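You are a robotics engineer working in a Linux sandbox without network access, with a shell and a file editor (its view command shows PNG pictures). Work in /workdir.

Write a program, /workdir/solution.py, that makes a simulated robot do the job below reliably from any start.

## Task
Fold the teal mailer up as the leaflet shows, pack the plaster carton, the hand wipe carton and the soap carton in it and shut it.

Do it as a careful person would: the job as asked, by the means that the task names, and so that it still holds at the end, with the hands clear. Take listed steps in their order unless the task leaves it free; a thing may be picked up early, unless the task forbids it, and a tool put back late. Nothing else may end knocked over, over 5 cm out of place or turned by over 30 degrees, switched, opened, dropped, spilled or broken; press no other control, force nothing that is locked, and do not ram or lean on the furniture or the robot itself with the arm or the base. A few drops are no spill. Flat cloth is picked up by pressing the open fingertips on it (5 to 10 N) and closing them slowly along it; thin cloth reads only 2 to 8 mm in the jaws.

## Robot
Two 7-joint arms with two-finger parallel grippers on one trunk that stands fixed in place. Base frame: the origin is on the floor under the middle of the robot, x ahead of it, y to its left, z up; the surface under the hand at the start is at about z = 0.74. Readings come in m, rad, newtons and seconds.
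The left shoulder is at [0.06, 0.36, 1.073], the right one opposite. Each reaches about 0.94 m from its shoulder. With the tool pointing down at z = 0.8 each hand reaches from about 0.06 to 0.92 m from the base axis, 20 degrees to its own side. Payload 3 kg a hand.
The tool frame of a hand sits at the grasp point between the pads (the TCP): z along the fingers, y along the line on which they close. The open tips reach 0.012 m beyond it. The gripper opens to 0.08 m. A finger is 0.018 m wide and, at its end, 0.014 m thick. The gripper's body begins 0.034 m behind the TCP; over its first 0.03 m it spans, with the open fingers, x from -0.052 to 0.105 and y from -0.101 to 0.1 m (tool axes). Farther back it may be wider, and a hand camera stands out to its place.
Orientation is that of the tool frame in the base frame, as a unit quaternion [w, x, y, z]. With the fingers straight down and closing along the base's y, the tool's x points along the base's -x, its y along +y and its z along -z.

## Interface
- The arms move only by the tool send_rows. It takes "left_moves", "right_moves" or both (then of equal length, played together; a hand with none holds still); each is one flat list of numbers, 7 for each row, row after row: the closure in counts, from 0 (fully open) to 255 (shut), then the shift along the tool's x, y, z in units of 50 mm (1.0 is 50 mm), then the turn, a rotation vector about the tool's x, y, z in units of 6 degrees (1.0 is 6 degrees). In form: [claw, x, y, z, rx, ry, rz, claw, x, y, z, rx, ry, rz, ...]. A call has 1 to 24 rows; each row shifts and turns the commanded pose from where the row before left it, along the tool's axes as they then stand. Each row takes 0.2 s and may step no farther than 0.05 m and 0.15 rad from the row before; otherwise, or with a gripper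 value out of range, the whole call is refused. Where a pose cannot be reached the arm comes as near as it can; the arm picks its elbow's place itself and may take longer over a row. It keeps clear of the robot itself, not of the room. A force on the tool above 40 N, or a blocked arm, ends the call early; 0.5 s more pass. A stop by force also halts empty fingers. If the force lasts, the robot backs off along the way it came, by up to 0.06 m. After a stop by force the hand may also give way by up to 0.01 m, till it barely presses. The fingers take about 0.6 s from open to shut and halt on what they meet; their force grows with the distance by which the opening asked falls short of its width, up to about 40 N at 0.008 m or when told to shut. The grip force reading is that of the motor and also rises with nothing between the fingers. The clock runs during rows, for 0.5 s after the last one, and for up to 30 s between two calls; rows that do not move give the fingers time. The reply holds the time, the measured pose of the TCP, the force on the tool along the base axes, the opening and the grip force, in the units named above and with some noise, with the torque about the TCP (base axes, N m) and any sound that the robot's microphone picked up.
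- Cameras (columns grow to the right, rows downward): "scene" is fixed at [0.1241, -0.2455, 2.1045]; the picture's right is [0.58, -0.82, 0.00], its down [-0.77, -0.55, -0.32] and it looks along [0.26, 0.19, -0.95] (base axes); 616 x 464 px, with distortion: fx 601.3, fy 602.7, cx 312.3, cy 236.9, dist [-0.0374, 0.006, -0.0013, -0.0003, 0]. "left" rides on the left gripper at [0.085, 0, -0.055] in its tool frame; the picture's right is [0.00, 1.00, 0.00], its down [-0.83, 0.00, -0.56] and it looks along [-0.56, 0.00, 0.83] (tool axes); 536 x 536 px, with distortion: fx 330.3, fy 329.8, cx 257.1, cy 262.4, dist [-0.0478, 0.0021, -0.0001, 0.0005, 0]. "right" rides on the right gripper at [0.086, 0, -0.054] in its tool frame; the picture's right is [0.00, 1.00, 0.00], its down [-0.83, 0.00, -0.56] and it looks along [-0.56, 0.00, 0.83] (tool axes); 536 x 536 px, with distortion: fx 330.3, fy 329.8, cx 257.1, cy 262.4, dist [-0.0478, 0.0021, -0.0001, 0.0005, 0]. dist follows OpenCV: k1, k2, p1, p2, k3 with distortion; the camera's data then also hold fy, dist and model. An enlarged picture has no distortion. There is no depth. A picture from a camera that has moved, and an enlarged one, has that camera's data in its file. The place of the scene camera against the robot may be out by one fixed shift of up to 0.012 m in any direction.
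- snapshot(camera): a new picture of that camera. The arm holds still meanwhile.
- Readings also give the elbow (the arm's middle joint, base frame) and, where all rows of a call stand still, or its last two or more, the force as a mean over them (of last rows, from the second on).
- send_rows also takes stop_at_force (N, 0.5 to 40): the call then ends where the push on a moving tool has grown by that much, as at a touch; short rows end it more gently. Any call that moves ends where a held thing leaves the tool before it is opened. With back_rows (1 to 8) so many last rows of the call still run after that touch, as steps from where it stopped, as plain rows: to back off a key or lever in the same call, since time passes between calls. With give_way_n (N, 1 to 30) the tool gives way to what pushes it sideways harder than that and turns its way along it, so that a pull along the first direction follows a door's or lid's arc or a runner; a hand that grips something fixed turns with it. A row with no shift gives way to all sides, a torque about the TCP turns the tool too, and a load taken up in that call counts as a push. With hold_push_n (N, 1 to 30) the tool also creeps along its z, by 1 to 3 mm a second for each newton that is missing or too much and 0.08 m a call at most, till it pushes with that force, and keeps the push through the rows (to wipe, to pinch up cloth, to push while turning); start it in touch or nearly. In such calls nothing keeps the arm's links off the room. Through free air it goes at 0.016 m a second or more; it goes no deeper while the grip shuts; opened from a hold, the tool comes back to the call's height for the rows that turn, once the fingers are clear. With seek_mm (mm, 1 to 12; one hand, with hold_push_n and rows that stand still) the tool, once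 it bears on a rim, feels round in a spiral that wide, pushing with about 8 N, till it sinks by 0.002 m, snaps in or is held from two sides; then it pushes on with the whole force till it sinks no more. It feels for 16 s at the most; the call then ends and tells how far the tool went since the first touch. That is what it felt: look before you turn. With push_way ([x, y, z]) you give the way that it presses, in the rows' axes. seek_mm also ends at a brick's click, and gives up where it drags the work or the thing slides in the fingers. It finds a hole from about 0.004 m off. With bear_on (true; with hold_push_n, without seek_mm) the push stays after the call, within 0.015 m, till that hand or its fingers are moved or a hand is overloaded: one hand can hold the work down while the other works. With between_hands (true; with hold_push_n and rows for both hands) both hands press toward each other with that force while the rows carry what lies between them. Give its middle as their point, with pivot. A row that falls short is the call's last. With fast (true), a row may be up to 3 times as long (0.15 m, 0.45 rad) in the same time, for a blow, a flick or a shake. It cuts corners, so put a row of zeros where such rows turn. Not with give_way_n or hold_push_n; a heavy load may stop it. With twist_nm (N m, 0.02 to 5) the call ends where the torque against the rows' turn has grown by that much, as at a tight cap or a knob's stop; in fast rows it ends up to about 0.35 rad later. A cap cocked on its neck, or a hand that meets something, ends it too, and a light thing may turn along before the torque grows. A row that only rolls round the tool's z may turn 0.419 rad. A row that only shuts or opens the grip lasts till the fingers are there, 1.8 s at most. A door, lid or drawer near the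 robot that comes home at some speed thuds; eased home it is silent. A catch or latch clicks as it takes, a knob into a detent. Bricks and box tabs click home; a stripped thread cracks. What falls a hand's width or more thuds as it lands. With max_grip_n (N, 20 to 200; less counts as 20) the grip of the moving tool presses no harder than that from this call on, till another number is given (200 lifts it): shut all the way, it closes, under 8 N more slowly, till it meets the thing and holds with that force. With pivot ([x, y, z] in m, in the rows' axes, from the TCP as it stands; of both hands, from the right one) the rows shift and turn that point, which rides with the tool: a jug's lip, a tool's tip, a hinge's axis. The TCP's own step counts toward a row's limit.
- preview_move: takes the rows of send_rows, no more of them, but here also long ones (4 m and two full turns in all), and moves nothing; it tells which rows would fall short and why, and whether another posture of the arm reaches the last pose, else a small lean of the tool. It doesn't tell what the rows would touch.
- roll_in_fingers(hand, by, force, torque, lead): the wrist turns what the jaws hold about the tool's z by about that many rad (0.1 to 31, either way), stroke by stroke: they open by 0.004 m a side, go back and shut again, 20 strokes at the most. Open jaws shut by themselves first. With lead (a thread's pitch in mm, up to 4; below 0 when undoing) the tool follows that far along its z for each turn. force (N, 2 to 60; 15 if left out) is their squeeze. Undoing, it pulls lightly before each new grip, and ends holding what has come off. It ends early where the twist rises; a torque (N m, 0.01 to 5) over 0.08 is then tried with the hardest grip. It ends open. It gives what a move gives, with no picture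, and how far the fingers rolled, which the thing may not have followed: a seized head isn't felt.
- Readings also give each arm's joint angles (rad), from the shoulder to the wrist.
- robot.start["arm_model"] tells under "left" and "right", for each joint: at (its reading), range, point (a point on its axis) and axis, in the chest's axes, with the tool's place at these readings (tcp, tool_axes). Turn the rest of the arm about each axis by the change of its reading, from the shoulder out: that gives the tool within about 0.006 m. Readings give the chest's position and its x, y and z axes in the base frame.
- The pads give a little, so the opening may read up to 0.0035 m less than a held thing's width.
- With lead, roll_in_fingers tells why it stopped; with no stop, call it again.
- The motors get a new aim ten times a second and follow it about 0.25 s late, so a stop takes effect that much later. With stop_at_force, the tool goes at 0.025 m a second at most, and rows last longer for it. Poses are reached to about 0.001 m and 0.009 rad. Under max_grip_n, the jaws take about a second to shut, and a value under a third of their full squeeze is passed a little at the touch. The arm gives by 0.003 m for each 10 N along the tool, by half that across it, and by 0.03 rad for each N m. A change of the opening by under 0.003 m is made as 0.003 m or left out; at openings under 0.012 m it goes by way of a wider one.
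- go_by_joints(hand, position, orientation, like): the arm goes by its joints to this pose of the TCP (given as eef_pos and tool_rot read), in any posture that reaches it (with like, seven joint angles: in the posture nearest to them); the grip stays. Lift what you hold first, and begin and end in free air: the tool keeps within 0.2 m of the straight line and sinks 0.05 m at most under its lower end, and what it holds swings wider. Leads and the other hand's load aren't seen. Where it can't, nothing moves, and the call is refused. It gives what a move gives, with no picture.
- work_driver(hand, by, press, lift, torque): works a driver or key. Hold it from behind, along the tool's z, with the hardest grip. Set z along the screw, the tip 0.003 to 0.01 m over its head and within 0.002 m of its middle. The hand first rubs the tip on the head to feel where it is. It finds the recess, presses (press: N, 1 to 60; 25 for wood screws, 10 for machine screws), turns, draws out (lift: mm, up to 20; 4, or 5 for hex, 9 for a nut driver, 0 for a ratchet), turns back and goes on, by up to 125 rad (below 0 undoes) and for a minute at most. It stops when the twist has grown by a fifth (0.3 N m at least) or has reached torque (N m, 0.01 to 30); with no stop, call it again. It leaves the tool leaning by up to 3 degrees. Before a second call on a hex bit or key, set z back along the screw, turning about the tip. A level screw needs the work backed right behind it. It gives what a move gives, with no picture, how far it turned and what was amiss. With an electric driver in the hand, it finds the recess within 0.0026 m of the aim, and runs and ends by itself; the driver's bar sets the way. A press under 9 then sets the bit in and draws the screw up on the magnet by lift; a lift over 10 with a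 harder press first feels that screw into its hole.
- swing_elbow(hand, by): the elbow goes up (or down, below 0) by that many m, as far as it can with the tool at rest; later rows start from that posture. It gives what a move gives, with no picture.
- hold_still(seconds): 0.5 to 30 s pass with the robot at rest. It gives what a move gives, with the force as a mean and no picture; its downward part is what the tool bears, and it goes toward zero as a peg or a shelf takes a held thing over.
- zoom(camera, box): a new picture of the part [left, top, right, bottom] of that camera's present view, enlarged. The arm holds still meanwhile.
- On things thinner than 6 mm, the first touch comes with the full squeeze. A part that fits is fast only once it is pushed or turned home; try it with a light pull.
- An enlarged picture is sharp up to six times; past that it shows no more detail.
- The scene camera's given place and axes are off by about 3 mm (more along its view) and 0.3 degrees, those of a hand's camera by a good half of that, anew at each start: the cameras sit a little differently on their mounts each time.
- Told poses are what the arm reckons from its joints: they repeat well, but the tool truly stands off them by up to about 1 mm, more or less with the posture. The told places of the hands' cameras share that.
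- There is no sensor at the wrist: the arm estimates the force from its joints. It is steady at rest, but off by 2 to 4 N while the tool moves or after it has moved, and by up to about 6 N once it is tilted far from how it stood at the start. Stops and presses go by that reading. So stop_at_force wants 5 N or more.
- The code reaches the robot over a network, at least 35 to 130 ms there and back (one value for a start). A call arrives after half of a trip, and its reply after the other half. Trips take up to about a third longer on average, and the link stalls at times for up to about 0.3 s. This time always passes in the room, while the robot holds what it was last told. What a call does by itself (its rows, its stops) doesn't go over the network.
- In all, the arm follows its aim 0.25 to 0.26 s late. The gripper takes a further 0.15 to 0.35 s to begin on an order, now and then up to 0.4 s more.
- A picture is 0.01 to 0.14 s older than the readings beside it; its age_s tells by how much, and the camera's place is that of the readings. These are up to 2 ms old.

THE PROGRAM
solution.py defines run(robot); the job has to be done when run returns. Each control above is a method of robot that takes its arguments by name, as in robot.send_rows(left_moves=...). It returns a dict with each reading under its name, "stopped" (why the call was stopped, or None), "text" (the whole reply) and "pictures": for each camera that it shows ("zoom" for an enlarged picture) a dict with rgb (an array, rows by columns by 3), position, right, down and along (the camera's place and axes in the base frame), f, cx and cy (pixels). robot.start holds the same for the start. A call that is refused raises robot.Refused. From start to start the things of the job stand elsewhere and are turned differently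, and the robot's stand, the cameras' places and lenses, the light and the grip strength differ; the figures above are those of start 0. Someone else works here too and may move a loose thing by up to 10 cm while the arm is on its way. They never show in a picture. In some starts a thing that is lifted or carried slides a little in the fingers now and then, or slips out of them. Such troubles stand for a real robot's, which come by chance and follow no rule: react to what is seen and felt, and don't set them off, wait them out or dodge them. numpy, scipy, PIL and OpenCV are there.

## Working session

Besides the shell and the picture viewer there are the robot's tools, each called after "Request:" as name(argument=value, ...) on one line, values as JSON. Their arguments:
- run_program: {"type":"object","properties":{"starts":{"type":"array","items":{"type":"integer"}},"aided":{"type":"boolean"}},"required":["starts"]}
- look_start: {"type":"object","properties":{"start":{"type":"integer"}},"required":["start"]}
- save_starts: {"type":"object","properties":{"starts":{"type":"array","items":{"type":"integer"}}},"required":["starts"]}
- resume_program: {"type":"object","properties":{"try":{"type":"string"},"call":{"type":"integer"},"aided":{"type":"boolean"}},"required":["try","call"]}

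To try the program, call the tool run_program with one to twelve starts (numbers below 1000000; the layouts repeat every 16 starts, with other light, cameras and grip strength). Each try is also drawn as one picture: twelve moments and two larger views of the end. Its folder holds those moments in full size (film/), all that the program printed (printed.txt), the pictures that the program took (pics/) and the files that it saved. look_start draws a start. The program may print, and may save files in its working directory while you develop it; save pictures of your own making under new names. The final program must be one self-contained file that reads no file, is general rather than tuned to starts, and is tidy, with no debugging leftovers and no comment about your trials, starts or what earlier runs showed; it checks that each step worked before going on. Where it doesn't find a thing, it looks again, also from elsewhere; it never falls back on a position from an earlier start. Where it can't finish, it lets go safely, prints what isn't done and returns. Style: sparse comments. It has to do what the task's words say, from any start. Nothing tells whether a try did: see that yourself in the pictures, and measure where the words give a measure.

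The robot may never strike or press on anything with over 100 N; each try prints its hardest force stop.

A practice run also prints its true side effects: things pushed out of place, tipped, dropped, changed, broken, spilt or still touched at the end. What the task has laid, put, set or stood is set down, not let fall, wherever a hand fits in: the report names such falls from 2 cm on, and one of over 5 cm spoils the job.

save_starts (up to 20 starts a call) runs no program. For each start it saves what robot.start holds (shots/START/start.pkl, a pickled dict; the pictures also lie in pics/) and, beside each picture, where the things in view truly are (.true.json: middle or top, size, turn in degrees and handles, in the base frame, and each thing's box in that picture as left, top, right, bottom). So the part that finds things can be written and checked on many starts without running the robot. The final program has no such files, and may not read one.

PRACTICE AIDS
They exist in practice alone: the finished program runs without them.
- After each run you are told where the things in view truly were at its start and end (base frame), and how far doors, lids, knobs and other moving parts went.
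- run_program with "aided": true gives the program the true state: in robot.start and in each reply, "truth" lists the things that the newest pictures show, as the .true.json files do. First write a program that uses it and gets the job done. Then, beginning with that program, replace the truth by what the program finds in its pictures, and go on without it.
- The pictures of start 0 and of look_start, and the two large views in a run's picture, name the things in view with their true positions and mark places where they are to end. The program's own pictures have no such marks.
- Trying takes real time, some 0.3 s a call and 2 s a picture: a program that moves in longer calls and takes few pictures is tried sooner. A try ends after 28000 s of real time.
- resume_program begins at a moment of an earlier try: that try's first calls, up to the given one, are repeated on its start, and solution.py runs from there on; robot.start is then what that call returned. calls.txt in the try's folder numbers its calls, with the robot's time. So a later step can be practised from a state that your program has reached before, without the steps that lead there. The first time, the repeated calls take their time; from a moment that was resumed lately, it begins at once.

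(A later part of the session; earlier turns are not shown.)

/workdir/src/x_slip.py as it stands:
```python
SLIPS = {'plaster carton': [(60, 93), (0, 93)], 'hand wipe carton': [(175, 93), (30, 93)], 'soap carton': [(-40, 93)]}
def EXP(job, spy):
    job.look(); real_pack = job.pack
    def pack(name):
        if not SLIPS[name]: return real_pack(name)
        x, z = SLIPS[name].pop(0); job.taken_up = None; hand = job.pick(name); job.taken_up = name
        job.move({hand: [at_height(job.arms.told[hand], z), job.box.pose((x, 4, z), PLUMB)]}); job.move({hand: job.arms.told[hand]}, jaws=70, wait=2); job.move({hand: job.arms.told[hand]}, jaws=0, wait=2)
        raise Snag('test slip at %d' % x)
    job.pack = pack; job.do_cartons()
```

```bash
cd /workdir; cat src/d_job.py
```

```text
WORKER = {1: 'right', -1: 'left'}
SIDE_NAMES = {1: 'right', -1: 'left'}
# name: (x in the box where it is lowered, x where it is let go, height of the TCP there)
PACKING = {'plaster carton': (0, -41, 27.5), 'hand wipe carton': (30, -11, 35), 'soap carton': (40, 40, 35)}
PALM_ON_WALLS = 26.5
EAR_FOLDED = 76


class Job:
    def __init__(self, robot):
        self.robot, self.arms = robot, Arms(robot)
        self.move, self.hop = self.arms.move, self.arms.hop
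        self.mounts = {hand: np.zeros(6) for hand in HANDS}
        self.mailer, self.cartons, self.last_look = Mailer(Frame(540, -60, 0)), {}, []
        self.span = self.flat = self.facing = self.taken_up = None

    @property
    def box(self):
        return self.mailer.frame

    @property
    def fold(self):
        return self.mailer.fold

    def view(self, hand):
        return View(self.robot.snapshot(camera=hand)['pictures'][hand], hand, self.mounts[hand])

    def views(self, poses):
        self.reach(poses, jaws=80)
        return [self.view(hand) for hand in poses]

    def survey_poses(self, shift=0):
        return {hand: (np.array([540 - abs(shift), shift - 60 + 287 * s, 330]), rx(19 * s) @ upright(90 * s))
                for hand, s in HANDS.items()}

    def look_poses(self, turn=0):
        points = self.mailer.rims()
        x, y, z = (points.min(axis=0) + points.max(axis=0)) / 2
        return {hand: (np.array([min(x, 570) + 140 * cos(100 + turn), y + 140 * s * sin(100 + turn), 270 + 0.6 * z]),
                       upright((100 + turn) * s)) for hand, s in HANDS.items()}

    def rest_pose(self, hand):
        return np.array([450, self.box.origin[1] + 400 * HANDS[hand], 300]), upright(100 * HANDS[hand])

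    def reach(self, goals, jaws=0):
        """Bring hands to their work and the other one out of the way; if the arms meet, part them first."""
        goals = {hand: goals.get(hand) or self.rest_pose(hand) for hand in HANDS}
        try:
            self.hop(goals, jaws)
        except Snag:
            self.hop({hand: self.rest_pose(hand) for hand in HANDS})
            self.arms.elbows_out()
            self.hop(goals, jaws)
        self.arms.elbows_out()

    def look(self):
        for turn in (0, 25):
            self.last_look = self.views(self.look_poses(turn))
            mailer = locate(self.mailer, self.last_look)
            if mailer is None:
                self.mailer = search(self.mailer, self.views(self.survey_poses(turn)))
                continue
            moved, self.mailer = np.linalg.norm(mailer.frame.origin - self.box.origin), mailer
            if moved < 50 or turn:
                return
        raise GiveUp('finding the mailer')

    def achieve(self, what, done, action, tries=3):
        """Do a step, look, and do it again until it is seen to have worked."""
        while not done():
            tries -= 1
            if tries < 0:
                raise GiveUp(what)
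            try:
                action()
            except Snag as snag:
                print('%s: %s' % (what, snag))
                self.arms.let_go()
            self.look()

    def lies_at(self, place, within=15):
        turn = abs(wrap(self.box.yaw - place.yaw))
        return np.linalg.norm(self.box.origin - place.origin) < within and turn < within / 3

    def get_bearings(self):
        """Find the work area, the blank and the cartons, and calibrate the cameras on the blank."""
        for hand, pose in self.survey_poses().items():
            self.arms.unfold(hand, pose)
        for shift in (0, 60, -60):
            views = self.views(self.survey_poses(shift))
            self.span = table_end(views[1], -1), table_end(views[0], 1)
            self.mailer = search(self.mailer, views)
            if None not in self.span and agreement(refine(self.mailer, views), views) > 0.6:
                break
        else:
            raise GiveUp('finding the mailer')
        x, y, _ = self.box.point((0, 55, 0))
        views += self.views({hand: (np.array([min(x, 570) - 90, y + 190 * s, 300]), upright(180))
                             for hand, s in HANDS.items()})
        views += self.views(self.look_poses())
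        self.mailer, self.mounts = calibrate(shuffle(self.mailer, views, (4, 2)), views)
        if agreement(self.mailer, views) < 0.6:
            raise GiveUp('finding the mailer')
        self.cartons = {name: self.find(name, views) for name in CARTONS}
        middle = np.clip(np.mean(self.span), -110, 0)
        self.flat, self.facing = Frame(510, middle - 50, -20), Frame(530, middle, -90)

    def in_box(self, point):
        return self.mailer.locked(-1) and np.all(np.abs(self.box.local(point)[:2]) < (95, 55))

    def spot(self, name, views):
        """A carton on the table, on the floor of the box or on another carton in it."""
        fit = find_carton(name, views, self.span)
        if fit[0] is not None and self.in_box(fit[0].origin):
            return min((find_carton(name, views, self.span, z) for z in (3, 3 + CARTON_HEIGHT)), key=lambda f: f[1])
        return fit

    def find(self, name, views=()):
        place, miss = self.spot(name, views)
        for shift in (0, -90, 90):
            if miss < 6:
                break
            place, miss = self.spot(name, self.views(self.survey_poses(shift)))
        if place is None:
            raise GiveUp('finding the ' + name)
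        return place

    def rake(self, hand, name, place):
        """An upright hand cannot come down close to its arm's base, so push a carton there away from it."""
        x, y, _ = place.origin
        aside = y - 360 * HANDS[hand]
        if np.hypot(x - 60, aside) > 318:
            return place
        goal, axes = 60 + np.sqrt(350 ** 2 - aside ** 2), upright(180) @ ry(32)
        behind = np.abs(place.axes[0, :2]) @ CARTONS[name][:2] / 2
        self.reach({hand: (np.array([x - behind - 20, y, 100]), axes)}, jaws=24)
        self.move({hand: at_height(self.arms.told[hand], 23)}, step=15, retries=0)
        self.move({hand: (np.array([goal - behind - 5, y, 23]), axes)}, step=10, retries=0)
        self.move({hand: (np.array([goal - behind - 15, y, 100]), axes)})
        return Frame(goal, y, place.yaw)

    def pick(self, name):
        """Take a carton across its width, looking again from just above it. Returns the hand."""
        place, width = self.cartons.pop(name, None) or self.find(name, self.last_look), CARTONS[name][1]
        hand = 'left' if place.origin[1] > self.box.origin[1] else 'right'
        place = self.rake(hand, name, place)

        def above(z):
            middle = 180 - 15 * HANDS[hand]
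            return place.point((0, 0, z)), upright(middle + wrap(place.yaw - middle, 180))

        self.reach({hand: above(130)}, jaws=80)
        for look in range(5):
            seen, miss = self.spot(name, [self.view(hand)])
            if seen is None or look == 4:
                raise Snag('the %s is not where it was seen' % name)
            moved, place = np.linalg.norm(seen.origin - place.origin), seen
            if moved < 6 and miss < 3 and look:
                break
            self.move({hand: above(85)})
        grip = above(GRIP_HEIGHT)
        if self.mailer.locked(-1) and np.linalg.norm(place.origin - self.box.origin) < 215:
            grip[0][2] = max(grip[0][2], PALM_ON_WALLS)
        self.move({hand: above(78)}, jaws=width + 12, wait=1)
        self.move({hand: grip}, step=5, retries=0, stop_at_force=12)
        self.move({hand: grip}, jaws=0, wait=3)
        if abs(self.arms.opening(hand) + 1.5 - width) > 4:
            raise Snag('the %s is not held across its width' % name)
        self.move({hand: above(48)}, step=15)
        return hand

    def park(self, name, place):
        hand = self.pick(name)
        spot = place.point((0, 0, 0)), upright(place.yaw)
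        self.move({hand: at_height(spot, 48)}, step=30)
        self.move({hand: at_height(spot, GRIP_HEIGHT + 1)}, step=7)
        self.move({hand: at_height(spot, GRIP_HEIGHT + 1)}, jaws=80, wait=3)
        self.move({hand: at_height(spot, 90)})
        self.cartons[name] = self.find(name, [self.view(hand)])

    def working_room(self):
        """Points on the table that the mailer or a low part of a hand will pass over."""
        blank = PATTERN.point[::2]
        blank = np.vstack([blank, blank * 0.6, blank * 0.25])
        room = [self.flat.point(blank), self.flat.point([(x, y, 0) for x in (-10, 40) for y in (-245, -165, 320, 370)])]
        for pair, places in plan_drags(self.box, self.flat):
            room += [place.point(blank) for place in places]
            room += [[in_nook(place, pair, side, 15, 0)[0] for side in SIDES] for place in (places[0], places[-1])]
        room += [self.flat.toward(self.facing, part).point(blank[blank[:, 1] < 130]) for part in np.linspace(0, 1, 9)]
        beside = [(x, y) for x in (245, 300, 360) for y in (-50, -10)] + [(200, 110), (250, 75), (300, 70)]
        return np.vstack(room + [self.facing.point([(side * x, y, 0) for side in SIDES for x, y in beside])])

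    def make_room(self):
        """Set the cartons that lie in the way aside."""
        room = self.working_room()
        self.cartons = {name: self.cartons.get(name) or self.find(name) for name in CARTONS}
        for name in list(CARTONS) * 3:
            here = self.cartons[name]
            if clearance(room, name, here) > 15:
                continue
            others = np.array([place.point((x, 0, 0)) for other, place in self.cartons.items() if other != name
                               for x in (-25, 0, 25)])

            def cost(spot):
                lack = max(0, 35 - clearance(room, name, spot)) + max(0, 62 - clearance(others, name, spot))
                return 30 * lack + np.linalg.norm(spot.origin - here.origin)

            left = here.origin[1] > self.box.origin[1]
            ys = self.span[1] - np.arange(32, 200, 15) if left else self.span[0] + np.arange(42, 200, 15)
            spot = min((Frame(x, y, 180) for x in range(390, 720, 20) for y in ys), key=cost)
            try:
                self.park(name, spot)
            except Snag as snag:
                print('setting the %s aside: %s' % (name, snag))
                self.arms.let_go()
                self.cartons[name] = self.find(name)

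    def drag_blank(self):
        """Carry the flat blank between a fingertip of each hand, just clear of the table."""
        pair, places = plan_drags(self.box, self.flat)[0]
        sides = dict(zip(HANDS, sorted(SIDES, key=lambda side: -in_nook(self.box, pair, side, 0, 0)[0][1])))
        yaw = self.box.yaw + sum(wrap(b.yaw - a.yaw) for a, b in zip(places, places[1:])) / 2
        turns = {hand: 45 + 90 * round((azimuth - yaw - 45) / 90) for hand, azimuth in zip(HANDS, (135, 205))}
        lift = dict.fromkeys(HANDS, 13.3)

        def ways(*stops):
            return {hand: [in_nook(place, pair, sides[hand], gap, lift[hand] + z, turns[hand])
                           for place, gap, z in stops] for hand in HANDS}

        self.reach({hand: way[0] for hand, way in ways((self.box, 8, 50)).items()})
        self.move(ways((self.box, 8, 7)))
        self.move(ways((self.box, 8, 0), (self.box, 5, 0)), step=2)
        for hand in HANDS:
            lift[hand] += 13.3 - self.arms.pose(hand)[0][2]
        self.move(ways((self.box, 2, 0), *[(place, 2, 0) for place in places]), step=7, retries=0)
        self.move(ways((places[-1], 7, 1), (places[-1], 7, 90)))
        self.mailer.frame = places[-1]

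    def press(self, hand, frame, x, y, axes, force):
        """Hold the card down with a fingertip; the arm gives by about 1 mm for 2.7 N."""
        self.move({hand: corner(frame, (x, y, 7), axes)})
        idle, z = self.arms.force(hand)[2], 3 - force / 2.8
        for _ in range(3):
            self.move({hand: corner(frame, (x, y, z), axes)}, step=2)
            lack = force - self.arms.force(hand)[2] + idle
            if lack < 2.5:
                return
            z -= lack / 2.6

    def felt(self, hand, crease):
        p, axes = self.arms.pose(hand)
        return crease.local(p + axes @ LEADING_CORNER)

    def overfold(self, hand, crease, length, start, top, dwell):
        """Card springs back by about half, and less when it is held a while."""
        self.move({hand: [behind_flap(crease, length, a) for a in (*np.arange(start, top - 10, 9), top - 10,
                                                                   top - 6, top - 3, top)]})
        if dwell:
            self.arms.dwell(dwell)
        self.move({hand: [behind_flap(crease, length, a) for a in range(top - 10, 50, -12)]
                   + [pusher(crease, -length, 45, 28)]})

    def raise_tuck(self):
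        """Prise the tuck flap up by its edge; it is the handle for the long walls."""
        crease, length, bite = self.box.sub(0, 231.6, 180), 52, 6.5
        if self.fold['tuck'] > 16:
            self.reach({'left': pusher(crease, -90, 110, 28), 'right': corner(crease, (0, 56, 110), HOLDING)})
            self.press('right', crease, 0, 56, HOLDING, 16)
            self.move({'left': pusher(crease, -72, 11, 28)})
            self.overfold('left', crease, length, self.fold['tuck'] - 4, 120, 0)
            return self.fold.update(tuck=57)
        self.reach({'left': pusher(crease, -length - 30, 110), 'right': corner(crease, (0, 56, 110), HOLDING)})
        self.move({'left': [pusher(crease, -length - 8, 50), pusher(crease, -length - 5, 4)]})
        self.move({'left': pusher(crease, -length - 5, -1.5)}, step=2)
        table = self.felt('left', crease)[2]
        self.press('right', crease, 0, 56, HOLDING, 19)
        y = -length + bite + 1
        for _ in range(3):
            self.move({'left': pusher(crease, y, table)}, step=2)
            edge = self.felt('left', crease)[1]
            if y - edge > bite - 1:
                break
            y = edge + bite + 1
        crease = crease.sub(0, edge + length)

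        def arc(angle, depth, lean=0):
            return pusher(crease, (depth - length) * cos(angle), table + (length - depth) * sin(angle), lean)

        # The edge slips off the finger at first, but keeps enough of a kink for a second bite.
        self.move({'left': [arc(a, bite) for a in np.linspace(0, 30, 9)[1:]]})
        self.move({'left': [arc(a, depth) for a, depth in zip(np.linspace(30, 9, 6), (bite, bite, bite, 3, 0, -4))]
                   + [raised(arc(0, -5), 3)]})
        self.move({'left': [raised(arc(0, depth), 0.3) for depth in (-4, 5)]}, step=2)
        self.move({'left': [raised(arc(a, np.interp(a, [16, 40], [5, 13]), np.interp(a, [0, 16], [0, 28])), 0.3)
                            for a in (4, 8, 12, 16, 22, 30, 40, 50, 60)]})
        self.move({'right': raised(self.arms.told['right'], 2)}, step=2)
        self.overfold('left', crease, length, 68, 120, 0)
        self.fold.update(tuck=57)

    def tuck_hinge(self):
        """The y and z of the tuck flap's crease, and the flap's slope."""
        back, slope = self.fold['back'], self.fold['back'] + self.fold['lid']
< truncated lines 303-331 >
... -59, 30, 60, 110, 15)
        self.move({'right': corner(self.box, (0, -88, 3.5), axes)}, step=2)
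        self.move({'right': corner(self.box, (0, -135, 60), axes)}, step=15)
        self.fold.update(front=18)

    def fold_front(self):
        crease = self.box.sub(22, -59)
        self.reach({'right': pusher(crease, -90, 110, 28), 'left': corner(crease, (0, 72, 110), HOLDING)})
        self.press('left', crease, 0, 72, HOLDING, 16)
        self.move({'right': pusher(crease, -80, 30, 28)})
        self.move({'right': [pusher(crease, -75, 11, 28), behind_flap(crease, 58, 18)]}, step=15)
        self.overfold('right', crease, 58, 18, 154, 6)
        self.fold.update({'front': 86, ('front ear', 1): -12, ('front ear', -1): -12})

    def crease_back(self):
        self.hoist((-38, -26), rz(6) @ ry(3) @ rx(-3) @ PLUMB, 59, 50, 85, 105, 45)
        self.fold.update(back=35, lid=0, tuck=35)

    def fold_back(self):
        """Push the back wall over from under the lid."""
        crease, axes = self.box.sub(-36, 59, 180), rz(6) @ ry(3) @ rx(-3) @ PLUMB
        self.reach({'left': pusher(crease, -215, 45, 38), 'right': corner(self.box, (-38, -26, 110), axes)})
        self.press('right', self.box, -38, -26, axes, 16)
        self.move({'left': pusher(crease, -150, 45, 38)})
        self.move({'left': pusher(crease, -12, 50, 40)}, step=8)
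        self.move({'left': [on_face(crease, a, 52, 42) for a in np.linspace(98, 139, 12)]})
        self.arms.dwell(6)
        self.move({'left': [on_face(crease, a, 52, 42) for a in range(133, 80, -12)] + [pusher(crease, -170, 45, 38)]},
                  step=20)
        self.fold.update(back=68, lid=-27, tuck=33)

    def hold_front(self, side, worker=None, aside=1):
        """Pinch the front wall with the hand that does not work on this side; returns the hand and its poses."""
        hand, angle = WORKER[-side], self.fold['front']

        def held(lift=-2, out=40, box=self.box, angle=max(90, angle + 1)):
            return on_front(box, side, angle, lift, out, aside)

        self.reach({hand: held(0, 110, self.box.sub(0, -30 * (aside < 1)), angle), WORKER[side]: worker},
                   jaws={hand: 36, WORKER[side]: 0})
        self.move({hand: [held(0, 90, angle=angle), held(0, angle=angle)]}, step=20)
        self.pinch(hand)
        self.move({hand: held()}, step=3)
        return hand, held

    def leave_front(self, hand, held):
        self.move({hand: held(0, box=self.box)}, jaws=36, wait=3)
        self.move({hand: [held(0, 90, self.box), held(0, 150, self.box.sub(0, -40))]})

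    def carry(self, goal):
        hand, held = self.hold_front(1, aside=0.35 if self.mailer.locked(-1) else 1)
        self.move({hand: [held(2, box=self.box.toward(goal, part)) for part in np.linspace(0, 1, 17)[1:]]
                   + [held(0, box=goal)]})
        self.mailer.frame = goal
        self.leave_front(hand, held)

    def fold_ears(self, side):
        box, hand = self.box, WORKER[side]
        grip = self.hold_front(side, box.pose((side * 210, -70, 160), PLUMB))
        for wall, name, wall_angle in ((-1, 'front ear', 90), (1, 'back ear', self.fold['back'] - 3)):
            if self.fold[name, side] > EAR_FOLDED:
                continue
            start = min(self.fold[name, side], 0) - (12 if wall > 0 else 20)
            angles = *np.arange(start, 91, 15), *range(100, 151, 10)
            way = [behind_ear(box, side, wall, wall_angle, a) for a in angles]
            beside = way[0][0] + box.axes @ (side * 45 * (wall > 0), 0, 0), way[0][1]
            self.move({hand: [raised(beside, 70), beside] + way})
            self.arms.dwell(4)
            way = [behind_ear(box, side, wall, wall_angle, a) for a in np.linspace(150, 50, 7)[1:]]
            self.move({hand: way + [raised(way[-1], 70)]})
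            self.fold[name, side] = 86
        self.move({hand: box.pose((side * 210, -70, 160), PLUMB)})
        self.leave_front(*grip)

    def raise_side(self, side):
        """Lift the box a little, so that a finger gets under the side flap, and stand the flap up."""
        hand, crease = WORKER[side], self.box.sub(side * 100.7, -31 - 14 * side, side * 90)
        holder, held = self.hold_front(side, pusher(crease, -150, 110, 28))
        self.move({holder: held(42), hand: pusher(crease, -150, 20, 28)}, step=20)
        self.move({hand: [pusher(crease, -135, 10.5, 28)] + [behind_flap(crease, 125, a, 15) for a in (9, 14)]}, step=8)
        self.move({holder: [held(lift) for lift in (30, 20, 12, 6, 2, 0, -2)]})
        self.move({hand: [behind_flap(crease, 128 - 0.2 * a, a, 15) for a in np.linspace(14, 88, 15)]})
        self.move({hand: [behind_flap(crease, 113, a, 15) for a in np.linspace(88, 36, 7)]
                   + [pusher(crease, -130, 75, 28)]})
        self.fold['outer', side] = 39
        self.leave_front(holder, held)

    def hold_tuck(self, side, worker):
        """Stand the back wall upright by twisting the tuck flap; its ear would jam the side flap otherwise."""
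        hand, box, (hinge, slope) = WORKER[-side], self.box, self.tuck_hinge()

        def held(out=34, hinge=(104, 166), slope=125):
            p, axes = on_tuck(box, hinge, slope, -side * 50, out, -side * 20)
            return p, axes @ rz(90 - 90 * side)

        self.reach({hand: held(100, hinge, slope), WORKER[side]: worker}, jaws={hand: 60, WORKER[side]: 0})
        self.move({hand: held(34, hinge, slope)}, step=20)
        self.pinch(hand)
        self.move({hand: held()}, step=8)
        return hand, held

    def roll_side(self, side):
        """Curl the side flap over the ears, then lock it."""
        box, hand, outer = self.box.sub(0, -4), WORKER[side], self.fold['outer', side]
        curled, by_tuck = self.fold['inner', side] > 40, self.fold['back'] < 81
        if curled:
            way = [round_curl(box, side, a) for a in np.linspace(outer - 12, 88, 12)]
        else:
            way = [behind_side(box, side, a, 0, 0) for a in np.linspace(outer - 6, 64, 5)]
        ready = way[0][0] + box.axes @ (side * 25, 0, 45), way[0][1]
        holder, held = self.hold_tuck(side, ready) if by_tuck else self.hold_front(side, ready)
        self.move({hand: way}, jaws=32 * curled, step=15)
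        if not curled:
            self.move({hand: [behind_side(box, side, 64, 0, width) for width in (12, 24, 36, 46)]}, jaws=46, wait=2)
            self.move({hand: [behind_side(box, side, a, 0, 46) for a in (72, 80, 88)]
                       + [behind_side(box, side, 90, a, 46) for a in (10, 20, 30, 45, 55, 65, 75, 85)]}, step=15)
        self.lock_side(box, side)
        if by_tuck:
            self.move({holder: held()}, jaws=60, wait=3)
            self.move({holder: held(100)})
        else:
            self.leave_front(holder, held)

    def lock_side(self, box, side):
        """Squeeze the curled flap to line its tabs up, and press on it with the palm until they click."""
        hand = WORKER[side]
        wide = self.arms.jaws[hand]

        def astride(jaws, z):
            return astride_side(box, side, 13 + 0.83 * jaws, z, jaws)

        self.move({hand: astride(wide, 24)}, step=6, retries=0)
        self.move({hand: astride(wide, 18)}, step=3)
        self.move({hand: [astride(width, 18) for width in np.linspace(wide, 9, 5)[1:]]}, jaws=0, wait=3)
        self.arms.clicked = False
        for _ in range(8):
            self.move({hand: astride(9, 17)}, jaws=0, step=4, wait=5, max_grip_n=20)
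            self.move({hand: astride(9, 8)}, step=1.2)
            self.move({hand: astride(9, 7)}, jaws=26, step=0.2, max_grip_n=200)
            if self.arms.clicked:
                self.fold.update({'front': 89.5, 'back': 89.5, ('outer', side): 90, ('inner', side): 180,
                                  ('front ear', side): 90, ('back ear', side): 90})
                break
            self.move({hand: astride(9, 17)}, step=4)
        else:
            self.move({hand: astride(70, 24)}, jaws=76, step=12)
            self.fold.update({('outer', side): 50, ('inner', side): 112})
        self.move({hand: raised(self.arms.told[hand], 100)})

    def pack(self, name):
        """Set a carton on the floor of the box; the second one pushes the first aside to make room."""
        self.taken_up = None
        hand, self.taken_up = self.pick(name), name
        box, (x, end, z), side = self.box, PACKING[name], -HANDS[hand]

        def at(x, z, y=4):
            return box.pose((x, y, z), PLUMB)

        inside = self.in_box(self.arms.told[hand][0])
        self.move({hand: at(x, self.arms.told[hand][0][2]) if inside else at(side * 260, 48)}, step=30)
        reach = overhang(name, self.view(hand), self.arms.pose(hand))
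        if reach is None:
            raise Snag('the %s is no longer held' % name)
        y = 4 + np.clip(reach - CARTONS[name][0] / 2, -15, 15)
        over_wall = [] if inside else [at(side * 170, 93, y), at(x, 93, y), at(x, 75, y)]
        self.move({hand: over_wall + [at(x, z + 12, y)]}, step=35)
        self.move({hand: [at(x, z, y), at(end, z, y)]}, step=5)
        self.move({hand: at(end, z, y)}, jaws=self.arms.opening(hand) + 9, wait=3)
        self.taken_up = None
        self.move({hand: at(end, 90, y)})

    def packed(self, name):
        """A carton that has slipped from the fingers into the box is still to be taken up and set down."""
        place, _ = find_carton(name, self.last_look, self.span, 3)
        return name != self.taken_up and place is not None and self.in_box(place.origin)

    def fold_wing(self, side):
        """Sweep the wing forward with one finger, then squeeze it toward the lid between both."""
        box, hand, slope = self.box, WORKER[side], min(65, self.fold['back'] + self.fold['lid'])

        def at(*numbers, **others):
            return at_wing(box, side, *numbers, **others)

        grip = self.hold_front(side, at(120, -32, slope=slope), aside=0.35)
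        self.move({hand: at(36, -32, slope=slope)}, step=20, jaws=46)
        self.move({hand: [at(36, -14, slope=a) for a in np.linspace(slope, 90, 4)]}, step=12)
        self.move({hand: [at(*spot) for spot in ((36, 0), (34, 12), (29, 26), (20, 34), (10, 35), (2, 34), (-8, 33),
                                                 (-18, 32), (-27, 30))]}, step=8)
        self.move({hand: [at(-30, 25, 32), at(-34, 17, 18)]}, jaws=18, step=4, wait=3)
        self.arms.dwell(6)
        self.move({hand: at(-28, 32)}, jaws=46, step=4, wait=1)
        self.move({hand: [at(-15, 36), at(5, 36), at(90, 36)]}, step=15)
        self.fold.update({('wing', side): 91, 'lid': -5})
        self.leave_front(*grip)

    def tip_lid(self):
        """Crease the lid forward, so that it hangs over the box."""
        slope, tuck = self.fold['back'] + self.fold['lid'], self.fold['tuck']
        self.reach({'left': behind_lid(self.box, slope, tuck, 25)})
        self.move({'left': [behind_lid(self.box, a, tuck) for a in np.linspace(slope, 148, 20)]}, step=8, wait=3)
        self.move({'left': [behind_lid(self.box, a, tuck) for a in np.linspace(148, 100, 6)]})
        self.fold.update(lid=24)

    def shut_lid(self):
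        """One hand backs the box; the other steers the tuck flap in with one finger, then presses with the other."""
        box, now = self.box, (self.fold['back'] + self.fold['lid'], self.fold['tuck'])

        def backing(y, z):
            return corner(box, (0, y, z), BACKING, (0, -1, -1))

        self.reach({'left': backing(85, 130)})
        self.move({'left': backing(70, 28)})
        self.move({'left': backing(61.5, 28)}, step=4)
        self.arms.elbows_out()
        self.hop({'right': over_lid(box, steering_spot(*now, 32, 25), 42)}, jaws=42)
        curling = now, (124, 52), (130, 62), (133, 72), (135, 84), (137, 96), (139, 108), (141, 116), (146, 116)
        spots = [steering_spot(*np.maximum(now, stage), 32) for stage in curling]
        spots += [steering_spot(*stage) for stage in ((151, 116, 31), (155, 114, 29), (159, 110, 26), (163, 104, 23))]
        self.move({'right': [over_lid(box, spot, 42) for spot in spots]}, step=6)
        y, z = spots[-1] + (42 * cos(28), 42 * sin(28) - 3)
        self.move({'right': over_lid(box, (y, z), 42, 1)}, step=3)
        self.move({'right': [over_lid(box, (y, z), width, 1) for width in (42, 52, 62, 72)]}, jaws=72, wait=2)
        self.move({'right': over_lid(box, (y - 10, 66), 72, 1, 20)}, step=5)
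        self.move({'right': over_lid(box, (y - 10, 58), 72, 1, 20)}, step=2)
        self.arms.dwell(5)
        self.move({'right': over_lid(box, (y - 20, 110), 72, 1, 20), 'left': backing(80, 40)}, step=6)
        self.fold.update(lid=90, tuck=90)

    def folded(self, what, crease, angle, action, tries=3):
        self.achieve(what, lambda: self.fold[crease] > angle, action, tries)

    def bring(self, place):
        self.achieve('turning the mailer', lambda: self.lies_at(place, 30), lambda: self.carry(place))

    def lay_ready(self):
        self.make_room()
        self.look()
        self.achieve('moving the blank', lambda: self.lies_at(self.flat), self.drag_blank, tries=7)

    def do_long_walls(self):
        if self.fold['back'] < 20:
            self.folded('raising the tuck flap', 'tuck', 42, self.raise_tuck, tries=5)
        self.folded('creasing the front wall', 'front', 12, self.crease_front)
        self.folded('folding the front wall up', 'front', 76, self.fold_front)
        self.folded('creasing the back wall', 'back', 22, self.crease_back)
        self.folded('folding the back wall up', 'back', 60, self.fold_back)

    def do_ears(self):
        self.bring(self.facing)
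        for side in SIDES:
            ears = ('front ear', side), ('back ear', side)
            self.achieve('folding the %s ears in' % SIDE_NAMES[side],
                         lambda: min(self.fold[ear] for ear in ears) > EAR_FOLDED, lambda: self.fold_ears(side))

    def do_side_walls(self):
        for side in SIDES:
            self.bring(self.facing)
            self.folded('raising the %s side wall' % SIDE_NAMES[side], ('outer', side), 25,
                        lambda: self.raise_side(side))
            self.achieve('locking the %s side wall' % SIDE_NAMES[side],
                         lambda: self.mailer.locked(side), lambda: self.roll_side(side))

    def do_cartons(self):
        self.bring(self.facing)
        for name in PACKING:
            self.achieve('packing the ' + name, lambda: self.packed(name), lambda: self.pack(name), tries=4)

    def do_wings(self):
        self.bring(self.facing)
        for side in SIDES:
            self.folded('folding the %s wing in' % SIDE_NAMES[side], ('wing', side), 83, lambda: self.fold_wing(side))

    def do_lid(self):
        if self.fold['lid'] < 5:
            self.bring(Frame(510, -30, -20))
        self.folded('tipping the lid forward', 'lid', 15, self.tip_lid)
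        self.achieve('shutting the lid', lambda: self.fold['lid'] > 84 and self.fold['tuck'] > 80, self.shut_lid)
```

```bash
cd /workdir; sed -n 298,335p src/d_job.py; cat src/e_run.py; cat src/z_dev.py
```

```text
        self.fold.update(tuck=57)

    def tuck_hinge(self):
        """The y and z of the tuck flap's crease, and the flap's slope."""
        back, slope = self.fold['back'], self.fold['back'] + self.fold['lid']
        return ((59 + 58 * cos(back) + 114.6 * cos(slope), 1.5 + 58 * sin(back) + 114.6 * sin(slope)),
                slope + self.fold['tuck'])

    def hoist(self, spot, axes, crease, x, top, twist, low):
        """Hold the card down at spot and swing what lies beyond the crease up by the tuck flap, then down to low."""
        box, (hinge, slope) = self.box, self.tuck_hinge()
        slope, start = max(65, slope), np.degrees(np.arctan2(hinge[1] - 1.5, hinge[0] - crease))

        def swung(angle, out=36):
            place = crease + (231.3 - crease) * cos(angle), 1.5 + (231.3 - crease) * sin(angle)
            return on_tuck(box, place, np.interp(angle, [start, top], [slope, twist]), x, out)

        self.reach({'left': on_tuck(box, hinge, slope, x, 120), 'right': corner(box, (*spot, 110), axes)},
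                   jaws={'left': 36, 'right': 0})
        self.press('right', box, *spot, axes, 15.5)
        self.move({'left': on_tuck(box, hinge, slope, x)}, step=20)
        self.pinch('left')
        self.move({'left': [swung(a) for a in (*np.arange(start + 5, top, 5), *np.arange(top, low - 1, -5))]})
        self.move({'left': swung(low)}, jaws=50, wait=3)
        self.move({'left': swung(low, 110)})

    def pinch(self, hand):
        self.move({hand: self.arms.told[hand]}, jaws=0, wait=3)
        if self.arms.opening(hand) > 7:
            raise Snag('the %s hand holds more than the card' % hand)

    def crease_front(self):
        axes = rz(6) @ ry(3) @ rx(22) @ PLUMB
        self.hoist((0, -88), axes, -59, 30, 60, 110, 15)
        self.move({'right': corner(self.box, (0, -88, 3.5), axes)}, step=2)
        self.move({'right': corner(self.box, (0, -135, 60), axes)}, step=15)
        self.fold.update(front=18)

def work(job):
    stages = [('finding the mailer and the cartons', job.get_bearings), ('laying the blank ready', job.lay_ready),
              ('folding the front and back walls up', job.do_long_walls), ('folding the ears in', job.do_ears),
              ('rolling the side walls over', job.do_side_walls), ('packing the cartons', job.do_cartons),
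              ('folding the wings in', job.do_wings), ('shutting the lid', job.do_lid)]
    setbacks, unsure = 0, False
    while stages and setbacks < 3:
        try:
            if unsure:
                job.look()
            stages[0][1]()
            stages, unsure = stages[1:], False
        except (Snag, GiveUp) as trouble:
            print('trouble:', trouble)
            job.arms.let_go()
            setbacks, unsure = setbacks + 1, job.flat is not None
    print('not done: ' + ', '.join(name for name, _ in stages) if stages else 'done')


def run(robot):
    work(Job(robot))
import pickle, time
np.set_printoptions(precision=1, suppress=True, linewidth=220)
TN = {'front wall': 'front', 'back wall': 'back', 'lid': 'lid', 'tuck flap': 'tuck'}
for _s, _n in ((1, 'right'), (-1, 'left')):
    for _a, _b in (('front ear', 'front ear'), ('back ear', 'back ear'), ('lid wing', 'wing'), ('outer wall', 'outer'), ('wall top', 'top'), ('inner wall', 'inner')): TN[_n + ' ' + _a] = (_b, _s)
CURL = {}
def short(n): return n[0].upper() if isinstance(n, str) else 'lr'[n[1] > 0] + ''.join(w[0] for w in n[0].split())
def true_state(truth, old):
    T = {t['name'].replace('teal mailer ', ''): t for t in truth}
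    if 'teal mailer' not in T: return None
    PIV = {'left outer wall': (-100.7, 0), 'right outer wall': (100.7, 0), 'front wall': (0, -59), 'back wall': (0, 59)}
    FL = {'left wall top': (-158.7, 0), 'right wall top': (158.7, 0), 'left inner wall': (-165.6, 0), 'right inner wall': (165.6, 0), 'lid': (0, 117), 'tuck flap': (0, 231.6)}
    A = [(0, 0)]; B = [T['teal mailer']['centre'][:2]]
    for n, v in {**PIV, **FL}.items():
        if n in T and (n in PIV or T[n]['pivot'][2] < 0.7425): A.append(v); B.append(T[n]['pivot'][:2])
    A = np.array(A); B = 1000 * np.array(B); a = A - A.mean(0); c = B - B.mean(0)
    y = np.degrees(np.arctan2((a[:, 0] * c[:, 1] - a[:, 1] * c[:, 0]).sum(), (a * c).sum())) if len(A) > 2 else T['teal mailer']['yaw']
    m = Mailer(Frame(*(B.mean(0) - rz(y)[:2, :2] @ A.mean(0)), y), {**old.fold, **{TN[n]: t['now'] for n, t in T.items() if n in TN and 'top' not in n and 'inner' not in n}})
    for s, n in ((1, 'right'), (-1, 'left')):
        for k in ('wall top', 'inner wall'): CURL[n, k] = T[n + ' ' + k]['now'] if n + ' ' + k in T else CURL.get((n, k), old.fold['inner', s] / 2)
        m.fold['inner', s] = CURL[n, 'wall top'] + CURL[n, 'inner wall']
    m.tilt = T['teal mailer']['tilt']; m.seen = [TN[n] for n in T if n in TN and 'top' not in n]; return m
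class Spy:
    """Logs pictures, truth and moves."""
    def __init__(s, robot): s.r = robot; s.start = robot.start; s.shots = []; s.log = open('moves.txt', 'w'); s.job = None; s.n = 0; s.old = {}; s.clock = 0
    def __getattr__(s, k):
        if k == 'Refused': return s.r.Refused
        def f(**kw):
            r = getattr(s.r, k)(**kw); s.n += 1; s.clock = r.get('clock', s.clock)
            if k == 'snapshot':
                p = dict(r['pictures'][kw['camera']]); s.shots.append(dict(n=s.n, cam=kw['camera'], pic=p, truth=r.get('truth') or [])); return r
            import sys; fr = sys._getframe(1)
            while fr.f_code.co_name in ('call', 'send', 'move', 'hop', 'dwell', 'pinch', 'press', 'reach'): fr = fr.f_back
            o = '%d t%.0f %s:%d' % (s.n, s.clock, fr.f_code.co_name, fr.f_lineno); B = s.job.box
            for h in HANDS:
                if h + '_moves' in kw or k != 'send_rows' or r[h + '_eef_pos'][2] < 0.9:
                    p = 1000 * np.array(r[h + '_eef_pos']) - TABLE
                    o += ' %s%s e%.1f F%s o%.0f' % (h[0], B.local(p).round().astype(int), np.linalg.norm(p - (sys._getframe(2).f_locals['ways'][h][-1] if h + '_moves' in kw else s.job.arms.told[h])[0]), (np.array(r[h + '_contact_force']) @ B.axes).round().astype(int), 1000 * r[h + '_opening'])
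            m = true_state(r.get('truth') or [], s.job.mailer)
            if m:
                new = {n: m.fold[n] for n in m.seen if abs(m.fold[n] - s.old.get(n, 0)) >= 1.5}; s.old.update(new)
                o += ' ' + ' '.join('%s=%.0f' % (short(n), v) for n, v in new.items()) + ' M%s %.0f t%d' % (B.local(m.frame.origin)[:2].round().astype(int), wrap(m.frame.yaw - B.yaw), m.tilt)
            for ln in r['text'].split('\n'):
                if ln.strip() and not ln.startswith(('clock', 'left_', 'right_', 'chest', 'left joints', 'right joints', 'stopped', 'stops so far')): o += ' | ' + ln[:140]
            if r['stopped']: o += ' STOP ' + r['stopped'][:90]
            print(o, file=s.log, flush=True); return r
        return f
USE_TRUTH = False
def run(robot):
    spy = Spy(robot); job = spy.job = Job(spy); looks = []; last = {}; out = open('looks.txt', 'w'); G = globals(); real = G.get('locate')
    def loc(mailer, views):
        shots = spy.shots[-len(views):]; t = true_state(sum((s['truth'] for s in shots), []), mailer); t0 = time.time()
        m = real(mailer, views) if real else None
        looks.append(dict(shots=[s['n'] for s in shots], prior=(*mailer.frame.origin[:2], mailer.frame.yaw, dict(mailer.fold)), mounts=job.mounts, span=job.span, cartons={n: (*f.origin[:2], f.yaw) for n, f in job.cartons.items()}, found=m and (*m.frame.origin[:2], m.frame.yaw, dict(m.fold)), true=t and (*t.frame.origin[:2], t.frame.yaw, t.fold, t.seen, t.tilt)))
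        b = t if USE_TRUTH else m or mailer
        o = 'look@%d t%.0f (%.0f %.0f %.1f) ' % (spy.n, spy.clock, *b.frame.origin[:2], b.frame.yaw) + ' '.join('%s=%.0f' % (short(n), b.fold[n]) for n in b.fold if abs(b.fold[n] - last.get(n, 0)) > 3); last.update(b.fold)
        if m: o += ' q%.2f %.0fs' % (agreement(m, views), time.time() - t0)
        if m and t: o += ' ERR %s %.1f ' % (t.frame.local(m.frame.origin)[:2], wrap(m.frame.yaw - t.frame.yaw)) + ' '.join('%s%+.0f' % (short(n), m.fold[n] - t.fold[n]) for n in t.seen if abs(m.fold[n] - t.fold[n]) > 5)
        print(o + ('' if m or not real else ' LOST'), file=out, flush=True)
        return Mailer(t.frame, t.fold) if USE_TRUTH else m
    G['locate'] = loc
    try:
        if robot.start['clock'] > 1:
            st = RESUME; spy.n = st['n']; job.mounts, job.span = {h: np.array(v) for h, v in st['mounts'].items()}, st['span']; job.cartons = {n: Frame(*v) for n, v in st['cartons'].items()}; job.mailer = Mailer(Frame(*st['prior'][:3]), st['prior'][3]); G.get('EXP') or job.look()
            skip = job.get_bearings = lambda: None; mid = np.clip(np.mean(job.span), -110, 0); job.flat, job.facing = Frame(510, mid - 50, -20), Frame(530, mid, -90); F = job.fold
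            if F['tuck'] > 10 or F['front'] > 10: job.lay_ready = skip
            if F['back ear', 1] > 40 or F['front ear', 1] > 40: job.do_long_walls = skip
            if F['outer', 1] > 20: job.do_ears = skip
            if F['wing', 1] > 40: job.do_side_walls = job.do_cartons = skip
            if F['wing', -1] > 80: job.do_wings = skip
        if G.get('EXP'): return EXP(job, spy)
        work(job)
    except (GiveUp, Snag) as e: print('GAVE UP', repr(e)); job.arms.let_go()
    finally:
        pickle.dump(dict(shots=spy.shots, looks=looks), open('log.pkl', 'wb'))
```

```bash
cd /workdir; python3 dev/res.py 086_start22 271; src/mk.sh a_base.py b_vision.py c_poses.py d_job.py e_run.py r_state.py z_dev.py x_slip.py; cat src/r_state.py | cut -c1-600; ls runs | tail -12
```

```text
[270, 271] [534.0577950019486, -78.7594923616922, -88.55721318963714]
RESUME = {'mounts': {'left': [2.830100119818116, 0.24571697554416358, -2.115654030359891, -0.09684578653617623, -0.04996229106288512, 0.08224050093201699], 'right': [-2.3734814494305163, 0.7765673466080643, -0.6424131408054945, 0.006991353683923372, 0.08753085364103193, -0.019169471538481555]}, 'span': [-480.0, 320.0], 'cartons': {'plaster carton': [389.6370281354148, -423.3545679568721, -0.06846614846119577], 'hand wipe carton': [609.0158124310942, -437.6883759217262, 0.1595514842751194], 'soap carton': [391.0061724256505, 287.6482730020097, 179.69944028832325]}, 'prior': [534.0577950019486, 
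085_start2
085_start3
086_start19
086_start22
086_start23
086_start28
087_start104
087_start109
087_start110
087_start132
088_start132
089_start109
```

Request:
resume_program(try="086_start22", call=271, aided=true)

```text
start 22: the program ran to its end; ended at 745 s after 116 calls; force stops 0; side effects: rp plasters was dropped, not set down; rp wipes was dropped, not set down; rp soap was dropped, not set down; plaster carton was let fall 7 cm into its place; hand wipe carton was let fall 5 cm into its place; soap carton was let fall 6 cm into its place; picture: runs/090_start22/film.png
truly, at the start (base frame, m): teal mailer middle [0.467, -0.154, 0.741], turned 28.0 degrees; plaster carton middle [0.399, -0.401, 0.748], turned 119.0 degrees; teal mailer inside top [0.465, -0.15, 0.743], turned 28.0 degrees; hand wipe carton middle [0.525, -0.401, 0.748], turned -84.0 degrees; soap carton middle [0.497, 0.302, 0.748], turned -145.0 degrees; teal mailer right inner wall middle [0.638, -0.061, 0.741], turned to 0.0 degrees (shut 90.0, open 0.0); teal mailer right wall top middle [0.61, -0.077, 0.741], turned to 0.0 degrees (shut 90.0, open 0.0); teal mailer right back ear middle [0.534, -0.019, 0.741], turned to 0.0 degrees (shut 90.0, open 0.0); teal mailer right outer wall middle [0.581, -0.092, 0.741], turned to -0.0 degrees (shut 90.0, open 0.0); teal mailer right lid wing middle [0.481, 0.053, 0.741], turned to 0.0 degrees (shut 90.0, open 0.0); teal mailer left front ear middle [0.4, -0.289, 0.741], turned to -0.0 degrees (shut 90.0, open 0.0); teal mailer right front ear middle [0.617, -0.171, 0.741], turned to -0.0 degrees (shut 90.0, open 0.0); mailer leaflet middle [0.869, -0.056, 0.873], turned -91.0 degrees; teal mailer front wall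 middle [0.509, -0.231, 0.741], turned to 0.0 degrees (shut 90.0, open 0.0); teal mailer back wall middle [0.425, -0.076, 0.741], turned to -0.0 degrees (shut 90.0, open 0.0); teal mailer left outer wall middle [0.353, -0.216, 0.741], turned to -0.0 degrees (shut 90.0, open 0.0)
truly, at the end (base frame, m): teal mailer middle [0.531, -0.13, 0.741], turned -89.0 degrees; plaster carton middle [0.537, -0.199, 0.751], turned -179.0 degrees; teal mailer inside top [0.535, -0.13, 0.743], turned -89.0 degrees; hand wipe carton middle [0.537, -0.164, 0.763], turned -179.0 degrees; soap carton middle [0.534, -0.125, 0.761], turned -179.0 degrees; teal mailer tuck flap middle [0.625, -0.128, 0.929], turned to 45.2 degrees (shut 90.0, open 0.0); teal mailer right lid wing middle [0.616, -0.239, 0.854], turned to 0.1 degrees (shut 90.0, open 0.0); teal mailer left lid wing middle [0.611, -0.018, 0.854], turned to 0.1 degrees (shut 90.0, open 0.0); teal mailer lid middle [0.613, -0.128, 0.853], turned to -21.8 degrees (shut 90.0, open 0.0); teal mailer right wall top middle [0.533, -0.228, 0.8], turned to 88.6 degrees (shut 90.0, open 0.0); teal mailer left wall top middle [0.529, -0.032, 0.8], turned to 90.1 degrees (shut 90.0, open 0.0); teal mailer right inner wall middle [0.533, -0.224, 0.771], turned to 90.8 degrees (shut 90.0, open 0.0); teal mailer right outer wall middle [0.533, -0.231, 0.771], turned to 89.5 degrees (shut 90.0, open 0.0); teal mailer right front ear middle [0.501, -0.228, 0.769], turned to 89.5 degrees (shut 90.0, open 0.0); teal mailer right back ear middle [0.567, -0.227, 0.77], turned to 89.5 degrees (shut 90.0, open 0.0); teal mailer left outer wall middle [0.529, -0.029, 0.771], turned to 89.5 degrees (shut 90.0, open 0.0)
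truly, parts that move: teal mailer right inner wall turns from 90 (shut) to 0 (open) degrees: 0 at the start, 0 to 111.6 on the way, 90.8 at the end; teal mailer right wall top turns from 90 (shut) to 0 (open) degrees: 0 at the start, -0.1 to 91.6 on the way, 88.6 at the end; teal mailer right back ear turns from 90 (shut) to 0 (open) degrees: 0 at the start, 0 to 147.1 on the way, 89.5 at the end; teal mailer right outer wall turns from 90 (shut) to 0 (open) degrees: -0 at the start, -0 to 90.4 on the way, 89.5 at the end; teal mailer right lid wing turns from 90 (shut) to 0 (open) degrees: 0 at the start, 0 to 0.1 on the way, 0.1 at the end; teal mailer left front ear turns from 90 (shut) to 0 (open) degrees: -0 at the start, -31.6 to 148.6 on the way, 89.5 at the end; teal mailer right front ear turns from 90 (shut) to 0 (open) degrees: -0 at the start, -31.6 to 151.5 on the way, 89.5 at the end; teal mailer front wall turns from 90 (shut) to 0 (open) degrees: 0 at the start, 0 to 147.8 on the way, 90.2 at the end
packing the plaster carton: test slip at 60
packing the plaster carton: stopped in row 4 (right hand): the force on the tool changed by as much as was asked; the commanded pose now lies on the row's line, as far along as the tool got
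packing the hand wipe carton: test slip at 175
packing the hand wipe carton: test slip at 30
packing the hand wipe carton: the hand wipe carton is not where it was seen
packing the soap carton: test slip at -40
```

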